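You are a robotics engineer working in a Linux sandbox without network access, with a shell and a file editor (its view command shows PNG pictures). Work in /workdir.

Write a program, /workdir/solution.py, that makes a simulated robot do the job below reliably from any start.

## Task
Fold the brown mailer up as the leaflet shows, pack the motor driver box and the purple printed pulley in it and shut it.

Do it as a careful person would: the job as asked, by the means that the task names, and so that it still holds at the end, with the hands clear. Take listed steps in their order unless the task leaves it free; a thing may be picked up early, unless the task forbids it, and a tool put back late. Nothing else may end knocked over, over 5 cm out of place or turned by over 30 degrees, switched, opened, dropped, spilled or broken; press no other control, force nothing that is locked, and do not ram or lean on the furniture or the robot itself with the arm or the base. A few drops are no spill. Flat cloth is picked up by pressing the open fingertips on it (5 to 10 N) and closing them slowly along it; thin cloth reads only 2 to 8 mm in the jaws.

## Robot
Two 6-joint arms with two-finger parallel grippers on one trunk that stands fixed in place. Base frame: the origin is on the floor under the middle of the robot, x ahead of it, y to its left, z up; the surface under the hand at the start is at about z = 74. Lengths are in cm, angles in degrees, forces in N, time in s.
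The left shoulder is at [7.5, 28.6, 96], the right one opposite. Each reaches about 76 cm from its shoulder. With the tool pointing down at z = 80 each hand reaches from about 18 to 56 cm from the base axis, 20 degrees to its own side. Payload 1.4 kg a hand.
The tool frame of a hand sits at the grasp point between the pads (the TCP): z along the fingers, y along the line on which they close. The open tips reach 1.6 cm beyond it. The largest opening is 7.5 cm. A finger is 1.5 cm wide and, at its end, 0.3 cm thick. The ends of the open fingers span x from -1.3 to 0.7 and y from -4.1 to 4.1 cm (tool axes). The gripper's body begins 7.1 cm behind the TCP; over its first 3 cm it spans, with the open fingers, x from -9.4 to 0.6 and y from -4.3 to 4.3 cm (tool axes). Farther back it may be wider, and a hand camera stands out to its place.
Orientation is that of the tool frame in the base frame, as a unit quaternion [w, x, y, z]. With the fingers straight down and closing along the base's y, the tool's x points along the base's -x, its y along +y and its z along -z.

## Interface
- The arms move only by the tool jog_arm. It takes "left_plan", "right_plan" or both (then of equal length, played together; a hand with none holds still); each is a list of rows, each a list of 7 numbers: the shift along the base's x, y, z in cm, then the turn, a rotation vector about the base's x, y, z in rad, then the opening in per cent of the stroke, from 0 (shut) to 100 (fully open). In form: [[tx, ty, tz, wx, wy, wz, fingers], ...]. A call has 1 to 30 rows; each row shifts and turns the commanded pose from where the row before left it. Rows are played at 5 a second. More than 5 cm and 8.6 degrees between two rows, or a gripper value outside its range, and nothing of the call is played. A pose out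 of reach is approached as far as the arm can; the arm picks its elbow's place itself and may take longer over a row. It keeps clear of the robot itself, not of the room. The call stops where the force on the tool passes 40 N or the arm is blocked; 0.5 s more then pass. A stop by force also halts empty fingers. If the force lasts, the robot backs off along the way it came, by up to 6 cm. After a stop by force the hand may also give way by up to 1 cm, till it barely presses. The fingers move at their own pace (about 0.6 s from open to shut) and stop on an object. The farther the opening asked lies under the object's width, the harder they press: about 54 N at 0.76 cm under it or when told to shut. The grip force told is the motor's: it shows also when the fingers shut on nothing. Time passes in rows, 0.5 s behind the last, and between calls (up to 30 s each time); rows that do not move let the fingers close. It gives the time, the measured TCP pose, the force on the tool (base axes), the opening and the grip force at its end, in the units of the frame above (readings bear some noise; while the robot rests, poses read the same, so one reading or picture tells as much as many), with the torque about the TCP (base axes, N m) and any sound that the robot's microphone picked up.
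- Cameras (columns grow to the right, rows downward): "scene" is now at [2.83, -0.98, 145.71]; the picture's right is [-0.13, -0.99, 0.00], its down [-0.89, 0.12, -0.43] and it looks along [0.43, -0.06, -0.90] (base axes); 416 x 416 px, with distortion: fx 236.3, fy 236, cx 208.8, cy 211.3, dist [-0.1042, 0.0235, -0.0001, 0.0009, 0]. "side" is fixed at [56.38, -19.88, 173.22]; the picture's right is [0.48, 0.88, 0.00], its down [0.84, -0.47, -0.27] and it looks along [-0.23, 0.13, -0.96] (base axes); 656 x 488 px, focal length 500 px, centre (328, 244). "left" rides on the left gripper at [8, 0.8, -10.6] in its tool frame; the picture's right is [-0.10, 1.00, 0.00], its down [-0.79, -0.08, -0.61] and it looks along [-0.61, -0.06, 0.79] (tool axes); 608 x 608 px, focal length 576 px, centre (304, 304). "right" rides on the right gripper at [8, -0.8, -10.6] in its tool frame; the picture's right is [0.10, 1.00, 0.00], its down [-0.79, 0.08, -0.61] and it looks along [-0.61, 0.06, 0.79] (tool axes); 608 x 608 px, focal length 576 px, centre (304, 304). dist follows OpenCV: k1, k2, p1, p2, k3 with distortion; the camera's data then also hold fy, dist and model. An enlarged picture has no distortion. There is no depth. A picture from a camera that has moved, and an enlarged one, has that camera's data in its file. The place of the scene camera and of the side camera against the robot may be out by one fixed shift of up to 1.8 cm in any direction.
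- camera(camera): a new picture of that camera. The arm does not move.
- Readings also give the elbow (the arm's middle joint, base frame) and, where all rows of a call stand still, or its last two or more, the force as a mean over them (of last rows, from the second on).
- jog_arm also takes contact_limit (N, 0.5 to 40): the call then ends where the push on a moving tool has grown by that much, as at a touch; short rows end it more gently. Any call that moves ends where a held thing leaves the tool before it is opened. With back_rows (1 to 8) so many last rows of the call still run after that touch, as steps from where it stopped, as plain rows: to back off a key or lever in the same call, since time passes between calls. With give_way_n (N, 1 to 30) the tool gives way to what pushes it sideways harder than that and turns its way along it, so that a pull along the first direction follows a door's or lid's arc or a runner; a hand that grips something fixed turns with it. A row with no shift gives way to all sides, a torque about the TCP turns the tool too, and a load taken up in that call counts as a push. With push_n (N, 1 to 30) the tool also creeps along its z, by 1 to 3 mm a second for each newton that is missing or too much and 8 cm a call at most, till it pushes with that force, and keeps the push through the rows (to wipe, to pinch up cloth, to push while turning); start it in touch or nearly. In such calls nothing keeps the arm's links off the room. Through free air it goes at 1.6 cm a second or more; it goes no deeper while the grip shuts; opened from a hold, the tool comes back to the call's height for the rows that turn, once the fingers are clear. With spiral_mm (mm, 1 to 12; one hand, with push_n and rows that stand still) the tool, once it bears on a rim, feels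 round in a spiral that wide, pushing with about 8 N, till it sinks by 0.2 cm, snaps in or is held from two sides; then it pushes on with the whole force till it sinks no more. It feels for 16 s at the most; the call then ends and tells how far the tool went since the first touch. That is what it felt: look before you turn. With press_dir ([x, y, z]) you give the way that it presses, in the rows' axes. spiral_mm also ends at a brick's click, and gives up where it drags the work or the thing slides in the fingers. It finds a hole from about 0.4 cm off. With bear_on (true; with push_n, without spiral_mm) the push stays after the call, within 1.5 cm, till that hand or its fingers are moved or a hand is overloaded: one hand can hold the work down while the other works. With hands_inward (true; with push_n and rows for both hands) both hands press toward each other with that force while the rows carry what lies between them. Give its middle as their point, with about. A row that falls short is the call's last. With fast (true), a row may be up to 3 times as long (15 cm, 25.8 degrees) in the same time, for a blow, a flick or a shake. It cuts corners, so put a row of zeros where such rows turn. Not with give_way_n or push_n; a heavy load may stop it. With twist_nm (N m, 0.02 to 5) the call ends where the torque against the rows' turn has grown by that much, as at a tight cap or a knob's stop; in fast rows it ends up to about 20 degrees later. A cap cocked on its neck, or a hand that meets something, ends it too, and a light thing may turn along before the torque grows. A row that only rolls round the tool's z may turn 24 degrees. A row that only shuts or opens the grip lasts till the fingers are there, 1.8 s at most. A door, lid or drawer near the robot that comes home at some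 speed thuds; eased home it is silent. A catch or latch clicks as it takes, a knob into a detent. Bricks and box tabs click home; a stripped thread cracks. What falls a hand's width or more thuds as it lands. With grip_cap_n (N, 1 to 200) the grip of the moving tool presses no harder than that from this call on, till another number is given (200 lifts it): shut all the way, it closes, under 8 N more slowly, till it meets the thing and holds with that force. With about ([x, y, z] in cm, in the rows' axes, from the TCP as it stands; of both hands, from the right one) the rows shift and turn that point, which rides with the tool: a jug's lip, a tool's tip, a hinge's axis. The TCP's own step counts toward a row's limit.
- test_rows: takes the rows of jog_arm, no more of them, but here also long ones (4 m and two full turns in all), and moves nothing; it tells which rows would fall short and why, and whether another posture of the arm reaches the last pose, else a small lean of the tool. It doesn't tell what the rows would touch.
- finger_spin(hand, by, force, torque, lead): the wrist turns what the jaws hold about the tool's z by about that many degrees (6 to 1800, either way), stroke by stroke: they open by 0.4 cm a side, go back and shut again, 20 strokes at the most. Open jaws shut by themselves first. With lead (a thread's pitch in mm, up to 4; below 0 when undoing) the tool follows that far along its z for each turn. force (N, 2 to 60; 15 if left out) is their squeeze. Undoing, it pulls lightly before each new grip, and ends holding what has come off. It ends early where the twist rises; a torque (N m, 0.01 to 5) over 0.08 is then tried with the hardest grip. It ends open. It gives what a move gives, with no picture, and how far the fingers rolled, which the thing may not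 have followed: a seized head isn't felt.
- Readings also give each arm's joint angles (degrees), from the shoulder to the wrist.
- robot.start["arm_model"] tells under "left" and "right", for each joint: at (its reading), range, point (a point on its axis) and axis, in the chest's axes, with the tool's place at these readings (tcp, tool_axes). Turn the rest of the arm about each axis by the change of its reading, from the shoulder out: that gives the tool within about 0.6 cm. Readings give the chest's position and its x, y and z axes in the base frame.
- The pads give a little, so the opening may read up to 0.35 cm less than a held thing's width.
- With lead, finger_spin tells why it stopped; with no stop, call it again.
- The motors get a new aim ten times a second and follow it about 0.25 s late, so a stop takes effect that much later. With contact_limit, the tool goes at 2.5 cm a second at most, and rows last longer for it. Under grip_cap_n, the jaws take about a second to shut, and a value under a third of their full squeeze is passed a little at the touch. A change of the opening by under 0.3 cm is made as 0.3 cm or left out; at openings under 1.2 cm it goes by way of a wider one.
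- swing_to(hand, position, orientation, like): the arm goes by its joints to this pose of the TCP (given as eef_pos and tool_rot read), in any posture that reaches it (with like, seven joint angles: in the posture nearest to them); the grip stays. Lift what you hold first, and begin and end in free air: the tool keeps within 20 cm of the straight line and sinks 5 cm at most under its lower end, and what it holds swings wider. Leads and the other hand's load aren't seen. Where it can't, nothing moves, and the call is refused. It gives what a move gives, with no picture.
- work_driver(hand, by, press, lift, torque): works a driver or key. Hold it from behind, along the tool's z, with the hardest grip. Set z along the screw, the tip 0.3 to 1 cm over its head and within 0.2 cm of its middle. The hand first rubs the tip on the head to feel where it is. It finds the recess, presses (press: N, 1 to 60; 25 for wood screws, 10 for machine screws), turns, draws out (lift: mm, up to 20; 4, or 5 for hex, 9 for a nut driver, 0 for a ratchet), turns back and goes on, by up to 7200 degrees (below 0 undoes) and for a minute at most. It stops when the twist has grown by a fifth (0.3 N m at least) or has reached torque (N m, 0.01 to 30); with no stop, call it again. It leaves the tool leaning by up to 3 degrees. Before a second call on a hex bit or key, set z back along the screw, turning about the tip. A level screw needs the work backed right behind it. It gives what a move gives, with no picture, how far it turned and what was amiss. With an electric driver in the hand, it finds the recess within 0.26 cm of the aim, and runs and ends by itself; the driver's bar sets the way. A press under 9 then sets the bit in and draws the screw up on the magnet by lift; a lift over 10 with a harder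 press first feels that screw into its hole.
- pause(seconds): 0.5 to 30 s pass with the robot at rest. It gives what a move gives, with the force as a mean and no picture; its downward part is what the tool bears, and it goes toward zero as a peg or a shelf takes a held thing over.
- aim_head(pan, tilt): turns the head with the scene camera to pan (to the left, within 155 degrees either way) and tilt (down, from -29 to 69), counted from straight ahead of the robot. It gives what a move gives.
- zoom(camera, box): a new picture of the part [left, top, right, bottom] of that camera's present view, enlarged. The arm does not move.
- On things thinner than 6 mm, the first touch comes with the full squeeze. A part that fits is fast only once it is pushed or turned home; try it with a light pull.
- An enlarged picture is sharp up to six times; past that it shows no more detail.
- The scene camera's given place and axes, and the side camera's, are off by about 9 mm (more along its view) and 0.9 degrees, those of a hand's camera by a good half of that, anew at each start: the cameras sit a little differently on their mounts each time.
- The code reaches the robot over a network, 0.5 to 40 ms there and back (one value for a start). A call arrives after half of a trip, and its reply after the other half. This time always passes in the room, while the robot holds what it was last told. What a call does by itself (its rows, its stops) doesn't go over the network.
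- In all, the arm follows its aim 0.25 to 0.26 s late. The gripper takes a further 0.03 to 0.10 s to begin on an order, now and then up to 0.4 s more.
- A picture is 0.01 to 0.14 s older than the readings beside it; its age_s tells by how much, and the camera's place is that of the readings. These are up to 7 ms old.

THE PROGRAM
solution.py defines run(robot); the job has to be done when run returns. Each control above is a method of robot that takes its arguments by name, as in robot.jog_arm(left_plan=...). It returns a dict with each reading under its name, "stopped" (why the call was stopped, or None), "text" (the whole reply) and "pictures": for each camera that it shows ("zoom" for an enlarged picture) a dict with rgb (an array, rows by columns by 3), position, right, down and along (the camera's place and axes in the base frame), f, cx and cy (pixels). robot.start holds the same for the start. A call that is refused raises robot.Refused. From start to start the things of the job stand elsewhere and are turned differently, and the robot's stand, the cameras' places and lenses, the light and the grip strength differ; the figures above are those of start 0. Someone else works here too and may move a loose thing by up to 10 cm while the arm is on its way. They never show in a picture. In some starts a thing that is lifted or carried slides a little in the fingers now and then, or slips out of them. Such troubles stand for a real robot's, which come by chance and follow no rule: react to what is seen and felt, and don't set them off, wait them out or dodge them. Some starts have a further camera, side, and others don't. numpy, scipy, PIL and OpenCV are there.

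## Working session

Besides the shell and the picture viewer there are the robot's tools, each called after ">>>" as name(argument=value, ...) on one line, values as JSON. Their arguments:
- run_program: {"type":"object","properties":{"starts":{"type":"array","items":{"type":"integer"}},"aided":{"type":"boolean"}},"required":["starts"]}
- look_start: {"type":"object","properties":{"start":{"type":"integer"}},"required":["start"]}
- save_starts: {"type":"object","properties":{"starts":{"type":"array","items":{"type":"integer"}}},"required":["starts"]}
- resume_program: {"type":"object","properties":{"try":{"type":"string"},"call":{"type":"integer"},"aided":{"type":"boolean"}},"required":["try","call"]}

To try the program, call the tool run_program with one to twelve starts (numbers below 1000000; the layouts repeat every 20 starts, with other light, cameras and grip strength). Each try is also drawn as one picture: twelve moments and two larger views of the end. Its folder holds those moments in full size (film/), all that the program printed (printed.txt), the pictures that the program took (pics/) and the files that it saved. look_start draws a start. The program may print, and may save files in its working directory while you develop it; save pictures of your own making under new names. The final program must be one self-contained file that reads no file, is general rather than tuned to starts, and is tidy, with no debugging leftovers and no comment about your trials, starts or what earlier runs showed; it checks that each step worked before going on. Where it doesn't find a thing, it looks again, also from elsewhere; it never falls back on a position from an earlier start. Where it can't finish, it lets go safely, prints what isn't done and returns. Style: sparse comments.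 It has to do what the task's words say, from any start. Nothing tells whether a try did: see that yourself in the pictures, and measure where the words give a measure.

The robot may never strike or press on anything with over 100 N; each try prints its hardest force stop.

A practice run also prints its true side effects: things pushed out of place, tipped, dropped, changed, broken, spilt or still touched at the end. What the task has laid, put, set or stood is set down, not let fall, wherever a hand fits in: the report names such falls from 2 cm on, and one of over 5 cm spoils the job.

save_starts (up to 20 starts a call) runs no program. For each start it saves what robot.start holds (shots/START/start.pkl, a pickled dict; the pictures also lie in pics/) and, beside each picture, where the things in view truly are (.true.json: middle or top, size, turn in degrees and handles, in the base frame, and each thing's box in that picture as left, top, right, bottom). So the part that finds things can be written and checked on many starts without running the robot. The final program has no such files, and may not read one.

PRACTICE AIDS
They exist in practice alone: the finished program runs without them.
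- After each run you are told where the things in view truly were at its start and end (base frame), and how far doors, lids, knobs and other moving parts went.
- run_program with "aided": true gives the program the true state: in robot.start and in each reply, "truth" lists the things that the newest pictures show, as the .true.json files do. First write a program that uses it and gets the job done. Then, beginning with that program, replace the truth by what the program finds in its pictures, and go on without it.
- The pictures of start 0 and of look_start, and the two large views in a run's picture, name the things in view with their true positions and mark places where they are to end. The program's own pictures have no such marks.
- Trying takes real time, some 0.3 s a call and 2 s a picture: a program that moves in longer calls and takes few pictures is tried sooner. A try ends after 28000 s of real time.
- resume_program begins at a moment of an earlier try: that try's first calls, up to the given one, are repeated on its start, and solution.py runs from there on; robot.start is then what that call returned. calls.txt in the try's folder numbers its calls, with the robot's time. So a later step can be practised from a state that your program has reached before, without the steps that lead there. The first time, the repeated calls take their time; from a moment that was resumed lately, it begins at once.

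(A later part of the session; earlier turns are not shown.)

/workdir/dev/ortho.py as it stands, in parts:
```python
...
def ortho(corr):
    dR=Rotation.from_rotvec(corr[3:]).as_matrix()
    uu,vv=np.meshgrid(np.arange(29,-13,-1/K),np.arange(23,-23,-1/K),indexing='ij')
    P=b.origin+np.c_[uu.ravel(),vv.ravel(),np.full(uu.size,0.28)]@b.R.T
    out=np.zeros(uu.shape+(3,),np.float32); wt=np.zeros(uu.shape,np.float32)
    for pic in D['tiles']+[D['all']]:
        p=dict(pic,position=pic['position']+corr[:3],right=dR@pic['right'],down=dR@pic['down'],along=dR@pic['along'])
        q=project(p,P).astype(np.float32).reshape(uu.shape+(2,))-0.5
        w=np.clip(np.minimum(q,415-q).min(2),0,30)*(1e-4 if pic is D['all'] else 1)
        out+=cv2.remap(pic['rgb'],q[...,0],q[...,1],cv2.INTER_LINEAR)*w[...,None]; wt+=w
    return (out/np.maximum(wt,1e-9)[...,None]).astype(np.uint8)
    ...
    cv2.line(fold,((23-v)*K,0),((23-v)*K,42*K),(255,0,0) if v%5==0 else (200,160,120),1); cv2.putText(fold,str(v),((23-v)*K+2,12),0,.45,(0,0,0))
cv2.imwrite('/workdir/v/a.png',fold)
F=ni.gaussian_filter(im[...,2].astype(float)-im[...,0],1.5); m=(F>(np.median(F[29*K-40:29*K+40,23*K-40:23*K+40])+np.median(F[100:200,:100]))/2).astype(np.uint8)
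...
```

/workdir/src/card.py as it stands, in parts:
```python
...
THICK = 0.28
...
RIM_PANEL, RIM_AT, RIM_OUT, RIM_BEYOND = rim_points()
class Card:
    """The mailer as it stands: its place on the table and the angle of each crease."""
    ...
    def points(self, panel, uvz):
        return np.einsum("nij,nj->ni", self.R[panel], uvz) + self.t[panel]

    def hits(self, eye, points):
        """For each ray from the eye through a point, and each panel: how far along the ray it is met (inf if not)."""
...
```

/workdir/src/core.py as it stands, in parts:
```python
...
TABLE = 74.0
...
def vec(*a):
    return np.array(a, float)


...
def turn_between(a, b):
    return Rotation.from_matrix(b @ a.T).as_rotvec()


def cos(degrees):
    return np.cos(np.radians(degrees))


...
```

```bash
cd /workdir; cat > src/view.py <<'E'
from card import *


class View:
    """A picture without distortion, with the place of its camera."""

    def __init__(self, picture):
        self.f, self.centre = picture["f"], vec(picture["cx"], picture["cy"]) - 0.5
        self.eye = vec(*picture["position"])
        u, _, vt = np.linalg.svd(np.array([picture["right"], picture["down"], picture["along"]], float))
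        self.axes = u @ vt
        self.rgb = cv2.GaussianBlur(np.asarray(picture["rgb"], np.float32), (0, 0), 0.9)
        r, g, b = np.moveaxis(self.rgb, -1, 0)
        brown = np.clip(((r - b) / (r + 20) - 0.1) / 0.18, 0, 1)
        self.brown = brown * np.clip((0.1 - np.abs((g - b) / (r + 20) - 0.6 * (r - b) / (r + 20))) / 0.04, 0, 1)
        self.light = np.log(r + g + 30)

    def moved(self, shift, turn):
        other = copy.copy(self)
        other.eye, other.axes = self.eye + shift, self.axes @ Rotation.from_rotvec(turn).as_matrix().T
        return other

    def project(self, points):
        d = (np.atleast_2d(points) - self.eye) @ self.axes.T
        return self.centre + self.f * d[:, :2] / np.maximum(d[:, 2:], 0.1)

    def on_plane(self, pixels, z):
        pixels = np.atleast_2d(pixels)
        d = np.c_[(pixels - self.centre) / self.f, np.ones(len(pixels))] @ self.axes
        return self.eye + d * ((z - self.eye[2]) / d[:, 2:])

    def scale(self, points):
        """Pixels to the centimetre at these points."""
        return self.f / np.maximum((np.atleast_2d(points) - self.eye) @ self.axes[2], 1.0)

    def holds(self, pixels, margin=2):
        return ((pixels > margin) & (pixels < vec(*self.rgb.shape[1::-1]) - 1 - margin)).all(-1)


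def sample(image, pixels):
    pixels = pixels.astype(np.float32)
    return cv2.remap(image, pixels[..., 0], pixels[..., 1], cv2.INTER_LINEAR, borderMode=cv2.BORDER_REPLICATE)


class Edges:
    """The edges of the card that a view should show."""

    def __init__(self, view, card):
        normals = card.R[:, :, 2]
        face = np.sign(np.einsum("ij,ij->i", normals, view.eye - card.t))
        local = np.c_[RIM_AT, face[RIM_PANEL] * THICK / 2]
        P = card.points(RIM_PANEL, local)
        out = np.einsum("nij,nj->ni", card.R[RIM_PANEL][:, :, :2], RIM_OUT)
        along = np.cross(normals[RIM_PANEL], out)
        pixel = view.project(P)
        way = (view.project(P + 0.1 * along) - pixel)[:, ::-1] * (1, -1)
        way /= np.linalg.norm(way, axis=1, keepdims=True) + 1e-9
        spread = np.einsum("ni,ni->n", view.project(P + 0.1 * out) - pixel, way) / (0.1 * view.scale(P))
        way *= np.sign(spread)[:, None]
        bent = np.einsum("ni,ni->n", normals[RIM_PANEL], normals[RIM_BEYOND]) < cos(35)
        keep = np.flatnonzero(view.holds(pixel) & ((RIM_BEYOND < 0) | bent) & (np.abs(spread) > 0.08))
        gap = 0.4 / np.linalg.norm(P[keep] - view.eye, axis=1)
        front = card.hits(view.eye, P[keep] - 0.15 * out[keep])
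        front[np.arange(len(keep)), RIM_PANEL[keep]] = np.inf
        keep = keep[front.min(1) > 1 - gap]
        beside = P[keep] + 0.1 * (way[keep] @ view.axes[:2])
        behind = card.hits(view.eye, beside)
        behind[np.arange(len(keep)), RIM_PANEL[keep]] = np.inf
        self.free = np.isinf(behind.min(1))
        self.panel, self.local, self.pixel, self.way = RIM_PANEL[keep], local[keep], pixel[keep], way[keep]
        self.scale, self.view = view.scale(P[keep]), view

    def strengths(self, offsets):
        """How much the picture looks like each edge at these offsets (cm) across it."""
        at = self.pixel[:, None] + self.way[:, None] * (self.scale[:, None] * offsets)[..., None]
        step = 1.6 * self.way[:, None]
        inner, outer = sample(self.view.brown, at - step), sample(self.view.brown, at + step)
        shade = sample(self.view.light, at - step) - sample(self.view.light, at + step)
        outline = np.maximum(inner - outer, inner * np.clip(shade, 0, 0.6) / 0.6)
        overlap = inner * np.clip(np.abs(shade), 0, 0.25) / 0.25
        return np.where(self.free[:, None], outline, 0.7 * overlap) * self.view.holds(at)

    def find(self, reach):
        """Moves each edge to where the picture shows it, within reach (cm); gives how clearly it shows."""
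        offsets = np.linspace(-reach, reach, 2 * int(min(reach * self.scale.max(), 40)) + 3)
        strength = self.strengths(offsets)
        rating = cv2.GaussianBlur((strength * np.exp(-0.5 * (offsets / reach) ** 2)).astype(np.float32), (5, 1), 1.0)
        best = rating.argmax(1)
        self.found = self.pixel + self.way * (self.scale * offsets[best])[:, None]
        self.weight = np.clip((strength[np.arange(len(best)), best] - 0.15) / 0.35, 0, 1)
        return self.weight

    def misfit(self, view, card):
        d = view.project(card.points(self.panel, self.local)) - self.found
        return self.weight * np.einsum("ni,ni->n", d, self.way) / self.scale


def fit(model, start, spread, reaches):
    """Fits the numbers that `model` turns into (view, card) pairs; `spread` tells how far each may be off."""
    x, spread = np.zeros(len(start)), vec(*spread)
    for reach in reaches:
        edges = [Edges(view, card) for view, card in model(start + x * spread)]
        for e in edges:
            e.find(reach)

        def residuals(x):
            pairs = model(start + x * spread)
            return np.concatenate([e.misfit(*pair) for e, pair in zip(edges, pairs)] + [0.12 * reach * x])

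        x = least_squares(residuals, x, loss="cauchy", f_scale=0.25 * reach, max_nfev=6).x
    shown = np.concatenate([Edges(view, card).find(0.15) for view, card in model(start + x * spread)])
    return start + x * spread, shown.mean()
E
cat > dev/draw.py <<'E'
from view import *
def overlay(view,card,size=None,txt=''):
    im=view.rgb[:,:,::-1].astype(np.uint8).copy(); k=1 if size is None else size/im.shape[0]
    im=cv2.resize(im,None,fx=k,fy=k,interpolation=cv2.INTER_CUBIC if k>1 else cv2.INTER_AREA)
    e=Edges(view,card)
    if len(e.pixel):
        w=e.find(0.15)
        for p,f,g in zip(e.pixel,e.free,w): cv2.circle(im,tuple((((p+.5)*k-.5)*8).round().astype(int).tolist()),9,(0,0,255) if g<.3 else (0,160,0) if f else (255,0,0),-1,cv2.LINE_AA,3)
    cv2.putText(im,txt,(3,14),0,.45,(255,0,255),1,cv2.LINE_AA)
    return im
def sheet(ims,cols,path='/workdir/v/a.png'):
    ims=list(ims)+[ims[0]*0]*(-len(ims)%cols)
    cv2.imwrite(path,np.vstack([np.hstack(ims[i:i+cols]) for i in range(0,len(ims),cols)]))
E
cat > dev/cal1.py <<'E'
import sys,pickle,time; sys.path[:0]=['/workdir/dev','/workdir/src']
from draw import *
np.set_printoptions(precision=2,suppress=True,linewidth=200)
def coarse(view,card,deg=9):
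    """turns the view so that the blank's shape lies on the brown"""
    k=8; n=view.rgb.shape[0]//k; m=int(view.f*np.radians(deg)/k)
    g=(np.mgrid[-m:n+m,-m:n+m][::-1].reshape(2,-1).T+.5)*k-.5
    P=view.on_plane(g,TABLE+THICK); mask=np.isfinite(card.hits(view.eye,P).min(1)).reshape(n+2*m,-1).astype(np.float32)
    br=cv2.resize(view.brown,(n,n),interpolation=cv2.INTER_AREA); li=cv2.resize(view.light,(n,n),interpolation=cv2.INTER_AREA)
    ok=li>np.percentile(li,80)-0.6
    sc=cv2.matchTemplate(mask,((br-.5)*ok).astype(np.float32),cv2.TM_CCORR)
    j,i=np.unravel_index(sc.argmax(),sc.shape); d=vec(i-m,j-m)*k/view.f
    return view.axes[1]*d[0]-view.axes[0]*d[1]
for run in sys.argv[1:]:
    D=pickle.load(open(f'/workdir/runs/{run}/D.pkl','rb')); t=D['truth']; card=Card(*t['centre'][:2],t['yaw']+90); ims=[]; out=[]
    for v in D['views']:
        t0=time.time(); V=View(v['pic']); p,R,gap=v['pose']; tip=p+R[:,2]*1.6
        w=coarse(V,card)
        x,q=fit(lambda x:[(V.moved(x[:3],x[3:]),card)],np.r_[0,0,0,w],[1,1,1,.06,.06,.06],(1.5,1.2,.8,.5,.3,.2))
        W=V.moved(x[:3],x[3:]); dR=Rotation.from_rotvec(x[3:]).as_matrix()
        e=W.eye+dR@(tip-V.eye)-tip
        print(v['side'],f'q{q:.2f} tip err',e,'in tool',R.T@e,'rot',np.degrees(x[3:]).round(1),'in tool',np.degrees(R.T@x[3:]).round(1),np.delete(v['q'],2).round(0))
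        ims.append(overlay(W,card,300,f'{q:.2f}')); out.append((x,q))
    pickle.dump(out,open(f'/workdir/runs/{run}/pnp.pkl','wb'))
sheet(ims,6)
E
python3 dev/cal1.py 021_start7
```

```text
1 q0.86 tip err [ 0.07 -0.59 -0.31] in tool [-0.15 -0.59  0.28] rot [-0.5 -1.   0.8] in tool [ 0.7 -1.  -0.6] [14. 30. 85. 79. 87. 13.]
1 q0.79 tip err [ 0.16 -0.62 -0.09] in tool [-0.2  -0.57  0.22] rot [-0.6 -0.9  0.4] in tool [ 0.6 -1.  -0.1] [  7.  30. 104.  54.  74.   5.]
1 q0.90 tip err [ 0.24 -0.51  0.35] in tool [-0.24 -0.61  0.11] rot [-0.8 -1.   0.3] in tool [ 0.8 -0.9  0.5] [-10.  35. 115.  40.  46. -14.]
1 q0.62 tip err [-0.23 -0.49 -0.17] in tool [-0.18 -0.51  0.17] rot [-0.5 -0.3  0.6] in tool [ 0.2 -0.6 -0.6] [ 23.  24. 100.  56.  90. -22.]
1 q0.74 tip err [-0.33 -0.17 -0.06] in tool [-0.15 -0.33  0.09] rot [-0.2  0.1  0.4] in tool [ 0.  -0.2 -0.4] [ 28.  20. 109.  46.  81. -62.]
1 q0.68 tip err [-0.38 -0.3   0.2 ] in tool [-0.36 -0.38 -0.02] rot [-0.3 -0.1  0. ] in tool [-0.1 -0.3  0. ] [ 18.  19. 123.  28.  62. -70.]
1 q0.59 tip err [-0.35  0.   -0.27] in tool [ 0.01 -0.42  0.13] rot [0.1 0.3 0.2] in tool [ 0.3  0.2 -0.1] [ 52.  13. 129.  25. 105. -40.]
1 q0.80 tip err [-0.42 -0.13 -0.39] in tool [-0.39 -0.3   0.33] rot [-0.2  0.2  0.2] in tool [ 0.1 -0.3 -0.2] [ 48.  30.  88.  65. 100. -72.]
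1 q0.99 tip err [-0.44 -0.11 -0.14] in tool [-0.09 -0.44  0.16] rot [ 0.3  0.2 -0. ] in tool [ 0.2  0.3 -0. ] [ 43.  32.  86.  55.  83. -47.]
1 q0.88 tip err [-0.14 -0.43  0.19] in tool [-0.11 -0.48 -0.01] rot [-0.3 -0.5  0.2] in tool [-0.  -0.6  0. ] [ 11.  34.  86.  56.  68. -17.]
1 q0.86 tip err [-0.2  -0.37  0.31] in tool [ 0.13 -0.45 -0.22] rot [-0.5  0.1  0.2] in tool [ 0.4  0.1 -0.4] [ 10.  30. 109.  17.  75.  16.]
1 q0.83 tip err [ 0.08 -0.62 -0.31] in tool [-0.15 -0.61  0.28] rot [-0.5 -1.   0.9] in tool [ 0.8 -1.  -0.7] [13. 30. 85. 79. 86. 13.]
-1 q0.87 tip err [-0.04  0.15 -0.89] in tool [-0.12 -0.08  0.89] rot [-2.9  0.2 -1. ] in tool [ 2.7 -0.1  1.4] [28. 37. 93. 53. 72. 26.]
-1 q0.87 tip err [-0.1   0.72 -0.84] in tool [ 0.1  -0.08  1.11] rot [-2.5  1.8 -1.1] in tool [2.5 0.5 2. ] [ 14.  32. 122.  12.  47.  20.]
-1 q0.61 tip err [-0.01 -0.45 -0.84] in tool [ 0.33 -0.31  0.84] rot [-2.9 -0.4 -1.5] in tool [2.4 1.8 1.5] [40. 40. 74. 66. 90. -5.]
-1 q0.76 tip err [ 0.24 -0.93 -0.91] in tool [ 1.07 -0.25  0.74] rot [-3.1 -0.  -1.3] in tool [0.3 3.1 1.3] [ 44.  37.  83.  53.  83. -45.]
-1 q0.63 tip err [ 0.03 -0.59 -1.21] in tool [ 1.11 -0.04  0.77] rot [-3.   0.7 -1.4] in tool [0.1 3.  1.6] [ 38.  30. 107.  23.  67. -48.]
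-1 q0.63 tip err [ 0.71 -1.07 -0.77] in tool [ 1.08 -0.4   0.95] rot [-2.5 -1.  -1.3] in tool [1.  2.8 0.4] [ 64.  36.  93.  42. 108. -28.]
-1 q0.93 tip err [-0.51 -1.89 -2.44] in tool [2.3  0.53 2.06] rot [-5.8  1.3 -1. ] in tool [-1.   5.8  1.1] [ 55.  67.  23.  81.  84. -35.]
-1 q0.82 tip err [-0.36  0.1  -0.97] in tool [ 0.43 -0.07  0.94] rot [-3.2  0.6 -1.2] in tool [2.7 1.6 1.4] [29. 44. 70. 56. 70.  2.]
-1 q0.94 tip err [ 0.08  0.14 -1.16] in tool [ 0.3  -0.26  1.1 ] rot [-2.3  1.  -1.9] in tool [2.9 0.3 1.3] [28. 39. 95. 19. 83. 33.]
```

View /workdir/v/a.png

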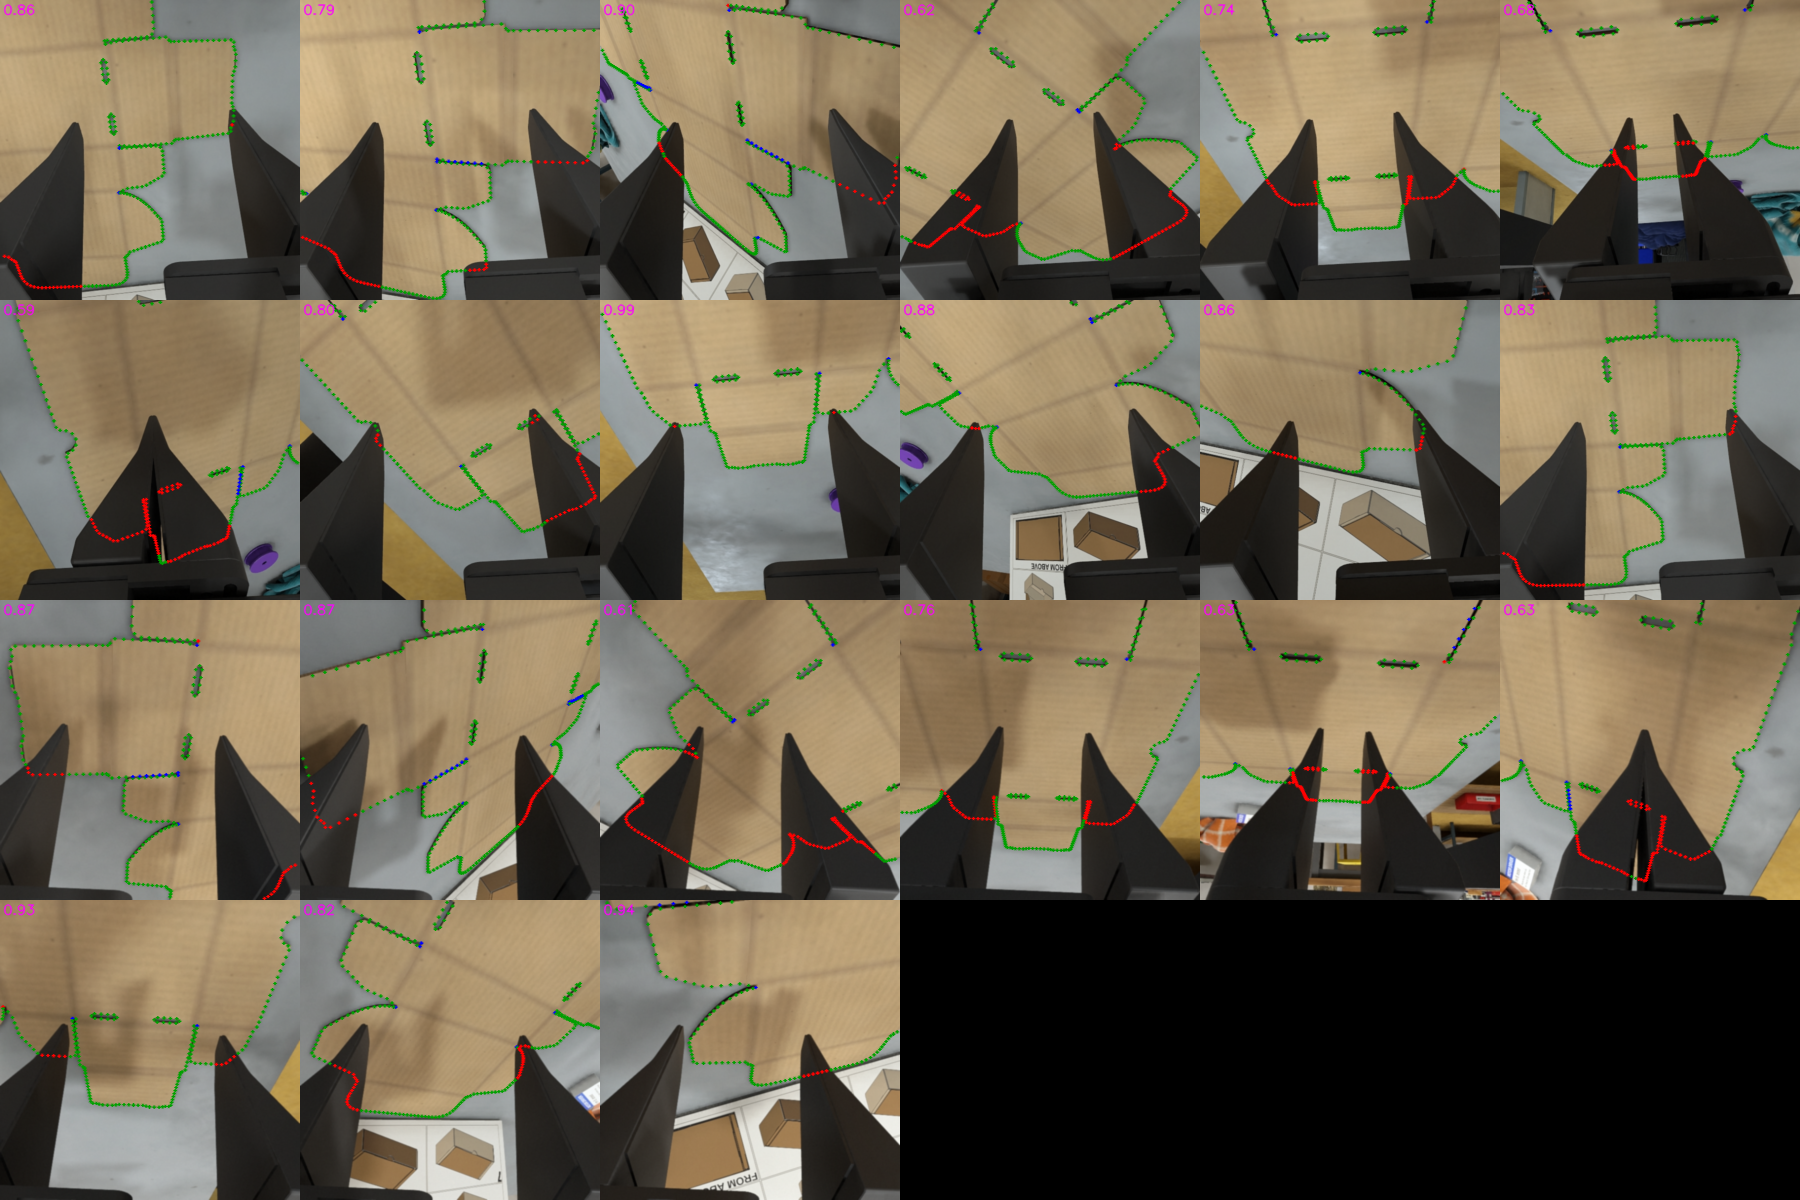

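```bash
cd /workdir; python3 dev/cal1.py 021_start2 021_start8 > /dev/null; cat > dev/cal2.py <<'E'
import sys,pickle,time; sys.path[:0]=['/workdir/dev','/workdir/src']
from draw import *
np.set_printoptions(precision=2,suppress=True,linewidth=200)
def chain(side,q):
    R=rot(Z,q[0]); p=vec(6,-30,96); P=[p]; Ax=[Z]; p=p+R@vec(2,0,0)
    for k,l in ((1,(0,0,26.4)),(2,(-6,0,24.5)),(3,(0,0,7.4))):
        P.append(p); Ax.append(R[:,1]); R=R@rot(Y,q[k]); p=p+R@vec(*l)
    P.append(p); Ax.append(R[:,0]); R=R@rot(X,q[4]-90); P.append(p); Ax.append(R[:,2]); R=R@rot(Z,q[5]); p=p+R@vec(4.42,0,16.63)
    P,Ax=np.array(P),np.array(Ax)
    if side==LEFT: return MIRROR@p,MIRROR@R@MIRROR,P@MIRROR,-Ax@MIRROR
    return p,R,P,Ax
def torques(side,q):
    p,R,P,Ax=chain(side,q)
    masses=[(1,1.3,(P[1]+P[2])/2),(2,1.0,(P[2]+P[3])/2),(3,.45,(P[3]+P[4])/2),(4,.4,P[4]+R[:,2]*4),(5,.7,P[4]+R@vec(3,0,9))]
    return np.array([sum(np.cross(c-P[j],-Z*m*9.81/100)@Ax[j] for k,m,c in masses if k>=j) for j in range(6)])
if __name__=='__main__':
  for run in sys.argv[1:]:
    D=pickle.load(open(f'/workdir/runs/{run}/D.pkl','rb')); PN=pickle.load(open(f'/workdir/runs/{run}/pnp.pkl','rb'))
    for side in NAME:
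        rows=[]; prev=None
        for v,(x,ql) in zip(D['views'],PN):
            if v['side']!=side: continue
            V=View(v['pic']); p,R,gap=v['pose']; tip=p+R[:,2]*1.6; dR=Rotation.from_rotvec(x[3:]).as_matrix()
            e=V.eye+x[:3]+dR@(tip-V.eye)-tip; q=np.delete(v['q'],2); _,_,P,Ax=chain(side,q)
            J=np.r_[np.cross(Ax,tip-P).T,Ax.T*15]*np.pi/180
            M=np.zeros((6,6)); M[:3,:3]=R; M[3:,3:]=R*15*np.pi/180
            tq=torques(side,q); sg=np.sign(q-prev) if prev is not None else np.zeros(6); prev=q
            rows.append((J,M,tq,np.r_[e,x[3:]*15],sg,q))
        y=np.concatenate([r[3] for r in rows])
        for name,A,pr in (('offs',lambda r:np.c_[r[0],r[1]],[2]*6+[.5]*3+[1]*3),('flex',lambda r:np.c_[r[0],r[1],r[0]*r[2]],[2]*6+[.5]*3+[1]*3+[.3]*3+[1]*3),('flex+dir',lambda r:np.c_[r[0],r[1],r[0]*r[2],r[0]*r[4]],[2]*6+[.5]*3+[1]*3+[.3]*3+[1]*3+[.5]*6),('flex+sgn',lambda r:np.c_[r[0],r[1],r[0]*r[2],r[0]*np.tanh(r[2]/.05)],[2]*6+[.5]*3+[1]*3+[.3]*3+[1]*3+[.5]*6)):
            B=np.vstack([A(r) for r in rows]); c=np.linalg.solve(B.T@B/.01+np.diag(1/np.array(pr)**2),B.T@y/.01); res=(y-B@c).reshape(-1,6)
            print(run,side,name,'raw',np.sqrt((y.reshape(-1,6)[:,:3]**2).sum(1).mean()).round(2),'res',np.linalg.norm(res[:,:3],axis=1).round(2),c)
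E
python3 dev/cal2.py 021_start7 021_start2 021_start8 | cut -c1-290
```

```text
021_start7 1 offs raw 0.56 res [0.11 0.14 0.23 0.02 0.12 0.22 0.18 0.26 0.13 0.14 0.31 0.13] [-0.03 -0.49  0.85 -1.06 -0.37  0.31 -0.09 -0.39  0.05  0.26  0.2  -0.  ]
021_start7 1 flex raw 0.56 res [0.12 0.1  0.1  0.07 0.12 0.17 0.1  0.27 0.08 0.15 0.19 0.14] [ 0.02 -1.04  0.25 -0.77 -0.47  0.36 -0.06 -0.28  0.19  0.14  0.31 -0.02  0.    0.04  0.13  0.81 -0.18 -0.21]
021_start7 1 flex+dir raw 0.56 res [0.12 0.13 0.14 0.1  0.1  0.16 0.09 0.21 0.1  0.14 0.12 0.11] [ 0.1  -0.28  0.26 -0.83 -0.48  0.39 -0.01 -0.24  0.15  0.11  0.35 -0.05  0.   -0.05  0.14  0.94 -0.16 -0.17  0.    0.07 -0.12 -0.07  0.05 -0.12]
021_start7 1 flex+sgn raw 0.56 res [0.11 0.09 0.11 0.08 0.13 0.18 0.1  0.25 0.07 0.16 0.19 0.13] [ 0.02 -1.05  0.23 -0.8  -0.48  0.35 -0.06 -0.28  0.19  0.14  0.33 -0.02  0.    0.04  0.14  0.62 -0.01 -0.04  0.   -0.07  0.01  0.09 -0.04 -0.12]
021_start7 -1 offs raw 1.53 res [0.13 0.42 0.35 0.31 0.42 0.43 1.01 0.38 0.44] [-0.08  2.85 -3.68  2.93  2.6   0.83  0.71  0.66  0.55 -0.48  0.05  0.02]
021_start7 -1 flex raw 1.53 res [0.15 0.16 0.17 0.19 0.09 0.27 0.24 0.37 0.36] [-0.08 -3.11  0.34  3.42  2.99  0.84  0.58  0.65  1.04 -0.77 -0.01  0.01  0.    0.51 -0.82  1.79 -0.18  0.35]
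021_start7 -1 flex+dir raw 1.53 res [0.08 0.13 0.26 0.16 0.11 0.15 0.17 0.22 0.2 ] [ 0.08 -1.6  -0.63  3.38  3.12  1.01  0.58  0.54  0.89 -0.79 -0.14  0.08  0.    0.39 -0.64  2.11 -0.28  0.15 -0.12  0.48  0.44  0.56  0.01  0.  ]
021_start7 -1 flex+sgn raw 1.53 res [0.16 0.16 0.1  0.22 0.09 0.25 0.22 0.39 0.36] [-0.08 -2.84  0.15  3.41  2.86  0.86  0.56  0.59  1.03 -0.63 -0.06  0.02  0.    0.5  -0.78  1.22  0.24  0.2   0.   -0.18  0.01  0.23 -0.2   0.13]
021_start2 1 offs raw 0.86 res [0.1  0.16 0.26 0.09 0.23 0.26 0.33 0.33] [ 0.72 -1.57  2.86 -3.15  0.33  0.56 -0.49 -0.08  0.18  0.57 -0.42 -0.09]
021_start2 1 flex raw 0.86 res [0.12 0.07 0.24 0.11 0.19 0.26 0.29 0.26] [ 0.83 -2.48  1.93 -3.59  0.39  0.68 -0.48 -0.    0.24  0.64 -0.16 -0.17  0.    0.05  0.31  0.06  0.44  0.11]
021_start2 1 flex+dir raw 0.86 res [0.06 0.08 0.15 0.18 0.18 0.26 0.28 0.19] [ 0.88 -1.92  1.81 -3.43  0.49  0.7  -0.46  0.02  0.32  0.71 -0.2  -0.19  0.   -0.01  0.3   0.49  0.15  0.34  0.1   0.17  0.12  0.19 -0.01 -0.09]
021_start2 1 flex+sgn raw 0.86 res [0.11 0.06 0.25 0.15 0.17 0.27 0.26 0.25] [ 0.85 -2.32  1.75 -3.63  0.33  0.69 -0.47  0.03  0.27  0.6  -0.1  -0.18  0.    0.04  0.33 -0.15  0.06  0.12  0.   -0.14  0.11  0.11  0.19 -0.02]
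021_start2 -1 offs raw 1.58 res [0.15 0.2  0.44 0.16 0.18 0.26 0.59 0.2  0.3  0.23 0.54 0.19] [-0.68  1.15 -1.65  1.52  0.62  0.87 -0.32  0.71  1.58 -0.47  0.26 -0.03]
021_start2 -1 flex raw 1.58 res [0.04 0.09 0.21 0.16 0.17 0.24 0.35 0.31 0.26 0.15 0.23 0.09] [-0.66  1.   -1.71  2.32  0.35  0.82 -0.29  0.54  1.76 -0.05  0.3   0.01  0.   -0.   -0.05  1.51 -1.14 -0.67]
021_start2 -1 flex+dir raw 1.58 res [0.07 0.07 0.2  0.21 0.13 0.23 0.3  0.23 0.3  0.14 0.17 0.04] [-0.7   1.61 -1.54  2.3   0.28  0.76 -0.27  0.52  1.71  0.05  0.26  0.03  0.   -0.06 -0.11  1.48 -1.02 -0.68 -0.13  0.01 -0.18 -0.22 -0.02 -0.06]
021_start2 -1 flex+sgn raw 1.58 res [0.04 0.08 0.21 0.13 0.19 0.25 0.34 0.3  0.24 0.13 0.22 0.1 ] [-0.67  0.78 -1.67  2.24  0.34  0.78 -0.28  0.53  1.78 -0.08  0.36  0.01  0.    0.01 -0.02  1.13 -0.91 -0.27  0.    0.05 -0.1   0.18 -0.03 -0.27]
021_start8 1 offs raw 1.72 res [0.51 0.01 0.77 0.48 0.19 0.45 0.93 0.54 0.56 0.53 0.37 0.47] [ 0.96 -3.99  6.67 -7.39 -2.05  2.96 -0.08 -0.16 -1.12  0.89 -0.44 -0.78]
021_start8 1 flex raw 1.72 res [0.27 0.12 0.37 0.29 0.2  0.12 0.56 0.21 0.3  0.4  0.35 0.26] [ 1.26 -5.79  4.33 -8.49 -1.77  3.41  0.08 -0.18 -1.15  1.58  0.21 -0.82  0.    0.16  0.71 -0.92  2.82  0.08]
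021_start8 1 flex+dir raw 1.72 res [0.23 0.11 0.37 0.16 0.34 0.07 0.55 0.22 0.35 0.33 0.31 0.17] [ 1.5  -5.1   4.04 -8.59 -1.71  3.55  0.15 -0.1  -1.13  1.63  0.41 -0.86  0.    0.06  0.81 -0.57  2.67  0.26  0.24  0.2   0.    0.13  0.15 -0.19]
021_start8 1 flex+sgn raw 1.72 res [0.29 0.12 0.37 0.26 0.19 0.11 0.53 0.22 0.3  0.36 0.35 0.27] [ 1.26 -5.37  4.08 -8.5  -1.75  3.41  0.07 -0.19 -1.15  1.6   0.2  -0.81  0.    0.15  0.72 -0.59  2.78  0.13  0.   -0.34  0.26 -0.16  0.   -0.01]
021_start8 -1 offs raw 0.82 res [0.18 0.43 0.3  0.18 0.19 0.11 0.42 0.16 0.14 0.24 0.21 0.14] [-0.04  0.71 -0.78  0.2   0.75 -2.94 -0.4  -0.01 -0.1  -1.02  0.09 -0.74]
021_start8 -1 flex raw 0.82 res [0.12 0.5  0.15 0.18 0.18 0.08 0.31 0.15 0.09 0.17 0.2  0.06] [-0.08 -0.37 -0.55  0.86  0.61 -3.01 -0.42 -0.09  0.21 -0.85  0.09 -0.73  0.    0.08 -0.11  1.24 -0.02 -0.43]
021_start8 -1 flex+dir raw 0.82 res [0.11 0.53 0.15 0.22 0.09 0.08 0.27 0.12 0.1  0.13 0.17 0.07] [-0.07 -0.11 -0.78  0.95  0.61 -2.98 -0.41 -0.1   0.17 -0.85  0.01 -0.72  0.    0.07 -0.09  1.29 -0.06 -0.48 -0.08  0.09  0.06  0.08 -0.05  0.07]
021_start8 -1 flex+sgn raw 0.82 res [0.13 0.51 0.17 0.16 0.19 0.08 0.28 0.11 0.04 0.19 0.19 0.08] [-0.09 -0.33 -0.58  0.86  0.55 -3.05 -0.44 -0.11  0.22 -0.78  0.06 -0.72  0.    0.08 -0.09  0.73  0.08 -0.26  0.   -0.02 -0.04  0.24 -0.05 -0.04]
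```

```bash
cd /workdir; python3 dev/cal1.py 021_start8 | cut -c1-200; python3 - <<'E'
import sys,pickle; sys.path[:0]=['/workdir/dev','/workdir/src']
from cal2 import *
D=pickle.load(open('/workdir/runs/021_start8/D.pkl','rb'))
for v in D['views'][::3]:
    V=View(v['pic']); p,R,g=v['pose']; q=np.delete(v['q'],2); P,RR,_,_=chain(v['side'],q)
    print(v['side'],R.T@(V.eye-p),(V.axes@R)[2],'fk',P-p,np.degrees(turn_between(R,RR)),'lag',p-v['aim'][0])
E
```

```text
1 q0.83 tip err [-0.55 -1.41 -0.21] in tool [ 0.47 -1.41  0.35] rot [-4.4 -5.   3.9] in tool [ 5.2 -5.  -2.6] [17. 22. 97. 75. 86. 16.]
1 q0.82 tip err [-0.38 -1.04  0.45] in tool [ 0.4  -1.12 -0.1 ] rot [-3.4 -4.7  3.4] in tool [ 3.7 -5.4 -1.5] [ 10.  22. 116.  49.  74.   8.]
1 q0.90 tip err [-0.5   0.18  0.87] in tool [ 0.49 -0.48 -0.74] rot [-2.  -4.6  2.9] in tool [ 2.  -5.3  1.2] [-10.  28. 128.  33.  46. -13.]
1 q0.77 tip err [-1.27 -1.44  0.23] in tool [-0.11 -1.92 -0.22] rot [-4.7 -3.   3.2] in tool [ 1.2 -5.4 -3.2] [ 28.  16. 110.  53.  90. -17.]
1 q0.72 tip err [-1.1  -0.7   0.62] in tool [-0.78 -1.11 -0.49] rot [-4.1 -1.6  2.8] in tool [-2.  -4.1 -2.5] [ 34.  14. 118.  43.  82. -56.]
1 q0.80 tip err [-0.98 -0.24  1.05] in tool [-0.73 -0.97 -0.79] rot [-3.4 -2.   1.8] in tool [-2.6 -3.4 -0.6] [ 23.  12. 133.  23.  63. -64.]
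1 q0.63 tip err [-2.15 -1.14  0.31] in tool [-1.14 -1.92 -1.03] rot [-5.   0.9  2.6] in tool [ 0.9 -3.8 -4.1] [ 61.  11. 131.  28. 107. -31.]
1 q0.88 tip err [-1.73 -0.93 -0.13] in tool [-1.67 -1.04 -0.16] rot [-4.5 -0.4  3.3] in tool [-2.  -3.7 -3.7] [ 54.  27.  92.  64.  99. -65.]
1 q1.00 tip err [-1.63 -0.96  0.39] in tool [-1.03 -1.62 -0.23] rot [-4.2 -0.3  2.4] in tool [-0.7 -4.2 -2.3] [ 49.  28.  94.  52.  84. -41.]
1 q0.90 tip err [-0.96 -0.74  0.95] in tool [ 0.36 -1.38 -0.59] rot [-3.5 -3.4  2.7] in tool [ 1.1 -5.3 -1.2] [ 14.  25. 100.  50.  69. -13.]
1 q0.95 tip err [-0.97 -0.83  1.65] in tool [ 0.45 -1.35 -1.52] rot [-4.3 -3.9  1.6] in tool [ 3.9 -4.2 -1.6] [ 13.  22. 121.  11.  76.  20.]
1 q0.83 tip err [-0.52 -1.46 -0.16] in tool [ 0.47 -1.45  0.29] rot [-4.1 -5.   4.1] in tool [ 5.  -5.  -2.9] [17. 22. 98. 74. 85. 16.]
-1 q0.86 tip err [ 0.83 -0.18 -0.25] in tool [-0.87 -0.19  0.04] rot [ 0.8 -0.7  3.5] in tool [ 0.1 -0.7 -3.6] [33. 32. 82. 78. 82. 32.]
-1 q0.64 tip err [ 0.82 -0.69 -0.47] in tool [-0.86 -0.78  0.14] rot [ 3.5 -1.6  4.1] in tool [-2.7 -0.5 -4.9] [ 29.  29. 107.  46.  72.  28.]
-1 q0.81 tip err [ 0.78 -0.05 -0.29] in tool [-0.78 -0.24  0.17] rot [-0.2 -1.9  2.5] in tool [ 0.2  0.4 -3.2] [ 14.  25. 134.   8.  47.  19.]
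-1 q0.62 tip err [0.85 0.25 0.02] in tool [-0.78 -0.42 -0.01] rot [-0.3 -0.1  3.3] in tool [ 0.3  0.2 -3.3] [43. 30. 90. 59. 90. -2.]
-1 q0.69 tip err [0.76 0.29 0.12] in tool [-0.32 -0.75 -0.07] rot [-0.5  0.1  3.5] in tool [-0.7  0.6 -3.4] [ 48.  29.  97.  47.  83. -41.]
-1 q0.72 tip err [0.58 0.33 0.21] in tool [-0.39 -0.58 -0.02] rot [-0.5 -0.9  3.4] in tool [-0.9  0.5 -3.4] [ 41.  23. 120.  18.  68. -44.]
-1 q0.57 tip err [0.78 0.23 0.22] in tool [-0.22 -0.81  0.06] rot [-1.8  0.8  3.7] in tool [-0.8  0.5 -4.1] [ 69.  31. 102.  39. 108. -22.]
-1 q0.82 tip err [ 0.31  0.62 -0.18] in tool [-0.41 -0.58  0.12] rot [-1.1  1.1  3.6] in tool [-0.8  0.4 -3.8] [ 63.  54.  48.  83.  98. -57.]
-1 q0.96 tip err [ 0.5   0.24 -0.03] in tool [-0.22 -0.5   0.07] rot [-0.8 -0.   3.9] in tool [-0.6  0.8 -3.9] [ 58.  51.  56.  66.  85. -32.]
-1 q0.85 tip err [ 0.7   0.01 -0.02] in tool [-0.62 -0.33  0.01] rot [-0.6 -0.9  3.3] in tool [ 0.4  0.7 -3.4] [30. 33. 88. 48. 70.  4.]
-1 q0.86 tip err [ 0.52 -0.36 -0.04] in tool [-0.52 -0.35  0.1 ] rot [-1.6 -0.5  2.8] in tool [ 0.5  0.5 -3.2] [ 30.  30. 109.  13.  84.  35.]
-1 q0.86 tip err [ 0.86 -0.27 -0.25] in tool [-0.89 -0.26  0.02] rot [ 0.8 -0.7  3.4] in tool [ 0.1 -0.7 -3.5] [34. 33. 81. 79. 82. 33.]
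1 [  7.81   0.81 -10.62] [-0.61 -0.06  0.79] fk [-0.03  0.01 -0.02] [ 0.07 -0.01 -0.02] lag [-0.22  0.    0.31]
1 [  7.88   0.93 -10.61] [-0.61 -0.06  0.79] fk [-0.02  0.06  0.03] [ 0.04  0.06 -0.03] lag [ 0.04 -0.02 -0.04]
1 [  7.98   0.9  -10.52] [-0.61 -0.06  0.79] fk [0.02 0.04 0.  ] [ 0.03  0.06 -0.01] lag [-0.08 -0.04 -0.08]
1 [  7.81   0.86 -10.59] [-0.61 -0.06  0.79] fk [-0.   -0.01 -0.02] [0.01 0.11 0.03] lag [-0.03  0.01  0.02]
-1 [  8.05  -0.78 -10.68] [-0.61  0.06  0.79] fk [-0.02 -0.02 -0.01] [-0.05  0.02 -0.07] lag [ 0.02 -0.11  0.09]
-1 [  8.01  -0.75 -10.68] [-0.61  0.06  0.79] fk [-0.01 -0.05  0.  ] [-0.08 -0.01 -0.02] lag [-0.08  0.01 -0.03]
-1 [  7.95  -0.68 -10.71] [-0.61  0.06  0.79] fk [-0.02 -0.02 -0.  ] [ 0.08 -0.   -0.14] lag [-0.03  0.07 -0.03]
-1 [  8.02  -0.73 -10.68] [-0.61  0.06  0.79] fk [ 0.   -0.02  0.  ] [ 0.05 -0.08  0.09] lag [ 0.02  0.13 -0.36]
```

```bash
cd /workdir; cat > dev/tips.py <<'E'
import sys,pickle,glob; sys.path[:0]=['/workdir/dev','/workdir/src']
from draw import *
np.set_printoptions(precision=2,suppress=True,linewidth=200)
def tips(light):
    dark=(light<0.5*(np.median(light[:200])+np.percentile(light[300:],20))).astype(np.uint8)
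    dark=cv2.morphologyEx(dark,cv2.MORPH_OPEN,np.ones((3,3),np.uint8))
    n,lab=cv2.connectedComponents(dark); out=[]
    for col,half in ((40,slice(0,304)),(567,slice(304,608))):
        m=np.zeros_like(dark); m[:,half]=lab[:,half]==lab[520,col]
        r,c=np.nonzero(m); top=r<r.min()+10; out.append((c[top].mean(),r[top].mean()))
    return np.array(out)
if __name__=='__main__':
    rows=[]; ims=[]
    for s in range(20):
        st=pickle.load(open(f'/workdir/shots/{s}/start.pkl','rb'))
        for side in NAME:
            pic=st['pictures'][NAME[side]]; V=View(pic); t=tips(V.light); w,x,y,z=st[NAME[side]+'_tool_rot']; R=Rotation.from_quat([x,y,z,w]).as_matrix(); p=np.array(st[NAME[side]+'_eef_pos'])
            d=np.c_[(t-V.centre)/V.f,[1,1]]@V.axes@R; eye=R.T@(V.eye-p); gap=st[NAME[side]+'_width']
            A=np.c_[d[0],-d[1]]; k=np.linalg.lstsq(A,vec(0,-(gap+.3),0),rcond=None)[0]; res=A@k-vec(0,-(gap+.3),0)
            mid=eye+(d[0]*k[0]+d[1]*k[1])/2
            print(s,side,t.ravel().round(0),V.f,gap,'mid',mid,'res',np.linalg.norm(res).round(2)); rows.append(np.r_[side,mid,np.linalg.norm(res)])
            if s<6:
                for q in t: 
                    c=q.round().astype(int); im=cv2.resize(cv2.getRectSubPix(pic['rgb'][:,:,::-1].copy(),(60,60),(float(c[0]),float(c[1]))),(150,150)); cv2.circle(im,(75,75),2,(0,0,255),-1); ims.append(im)
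    r=np.array(rows); r=r[r[:,4]<.2]
    for side in NAME: print(side,(r[:,0]==side).sum(),np.median(r[r[:,0]==side,1:4],0),r[r[:,0]==side,1:4].std(0))
    sheet(ims,12)
E
python3 dev/tips.py
```

```text
0 1 [168. 278. 486. 254.] 575.9 7.5 mid [-0.02  0.34  1.12] res 0.04
0 -1 [ 90. 182. 474. 252.] 575.9 7.5 mid [ 2.28 -0.48 -0.6 ] res 0.74
1 1 [130. 263. 448. 234.] 575.9 7.5 mid [ 0.57 -0.17  1.32] res 0.06
1 -1 [126. 218. 456.   4.] 575.9 7.5 mid [ 4.59 -0.91 -1.57] res 4.68
2 1 [136. 247. 466. 221.] 575.9 7.49 mid [ 0.86 -0.05  1.11] res 0.04
2 -1 [119. 241. 468. 268.] 575.9 7.49 mid [ 1.11 -0.25  0.08] res 0.03
3 1 [178. 247. 490. 219.] 575.9 7.5 mid [0.57 0.63 1.85] res 0.04
3 -1 [119. 235. 435. 217.] 575.9 7.5 mid [ 0.81 -0.61  1.58] res 1.12
4 1 [135. 259. 460. 233.] 575.9 7.5 mid [ 0.51 -0.31  1.12] res 0.02
4 -1 [130. 221. 456.   4.] 575.9 7.5 mid [ 4.74 -0.68 -1.61] res 4.75
5 1 [121. 260. 455. 231.] 575.9 7.51 mid [ 0.9  -0.14  0.81] res 0.0
5 -1 [144. 251. 462. 276.] 575.9 7.51 mid [ 0.13 -0.06  1.  ] res 0.01
6 1 [140. 263. 474. 231.] 575.9 7.49 mid [0.92 0.28 0.8 ] res 0.09
6 -1 [146. 232. 462. 261.] 575.9 7.49 mid [ 0.41 -0.09  1.32] res 0.07
7 1 [152. 253. 473. 226.] 575.9 7.5 mid [0.55 0.36 1.39] res 0.02
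7 -1 [128. 256. 452. 280.] 575.9 7.5 mid [ 0.24 -0.34  0.76] res 0.06
8 1 [169. 257. 476. 233.] 575.9 7.51 mid [0.02 0.44 1.91] res 0.05
8 -1 [153. 210. 472. 238.] 575.9 7.51 mid [1.07 0.16 1.57] res 0.0
9 1 [166. 269. 475. 240.] 575.9 7.49 mid [0.05 0.51 1.62] res 0.08
9 -1 [142. 224. 468. 260.] 575.9 7.49 mid [ 0.84 -0.06  0.98] res 0.22
10 1 [156. 242. 487. 217.] 575.9 7.5 mid [1.22 0.5  1.21] res 0.05
10 -1 [  4. 206. 450. 248.] 575.9 7.5 mid [ 2.66 -1.57 -1.91] res 0.07
11 1 [148. 269. 467. 240.] 575.9 7.49 mid [0.32 0.29 1.19] res 0.07
11 -1 [153. 233. 475. 258.] 575.9 7.49 mid [0.65 0.15 1.12] res 0.04
12 1 [133. 258. 462. 231.] 575.9 7.5 mid [0.63 0.   1.06] res 0.02
12 -1 [142. 229. 456.   4.] 575.9 7.5 mid [ 4.76 -0.69 -1.79] res 4.97
13 1 [170. 263. 471. 239.] 575.9 7.5 mid [-0.27  0.46  2.03] res 0.01
13 -1 [141. 237. 454. 263.] 575.9 7.5 mid [ 0.39 -0.1   1.42] res 0.02
14 1 [167. 275. 498. 248.] 575.9 7.5 mid [0.28 0.56 0.74] res 0.0
14 -1 [143. 217. 475. 247.] 575.9 7.5 mid [1.18 0.17 0.93] res 0.02
15 1 [147. 259. 471. 229.] 575.9 7.5 mid [0.8  0.2  1.16] res 0.08
15 -1 [155. 207. 474. 233.] 575.9 7.5 mid [0.91 0.24 1.61] res 0.04
16 1 [126. 269. 460. 238.] 575.9 7.51 mid [ 0.57 -0.15  0.72] res 0.08
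16 -1 [144. 203. 476. 232.] 575.9 7.51 mid [ 1.52 -0.    1.27] res 0.01
17 1 [160. 256. 539. 201.] 575.9 7.49 mid [ 1.77  1.05 -0.39] res 0.45
17 -1 [141. 223. 455. 250.] 575.9 7.49 mid [ 0.65 -0.15  1.57] res 0.02
18 1 [135. 260. 444. 235.] 575.9 7.5 mid [ 0.35 -0.2   1.65] res 0.01
18 -1 [158. 253. 500. 278.] 575.9 7.5 mid [0.69 0.5  0.18] res 0.09
19 1 [148. 283. 465. 254.] 575.9 7.51 mid [-0.11  0.03  1.1 ] res 0.08
19 -1 [147. 225. 458. 250.] 575.9 7.51 mid [ 0.56 -0.04  1.67] res 0.01
1 19 [0.55 0.28 1.16] [0.39 0.29 0.38]
-1 14 [ 0.67 -0.05  1.2 ] [0.62 0.46 0.92]
```

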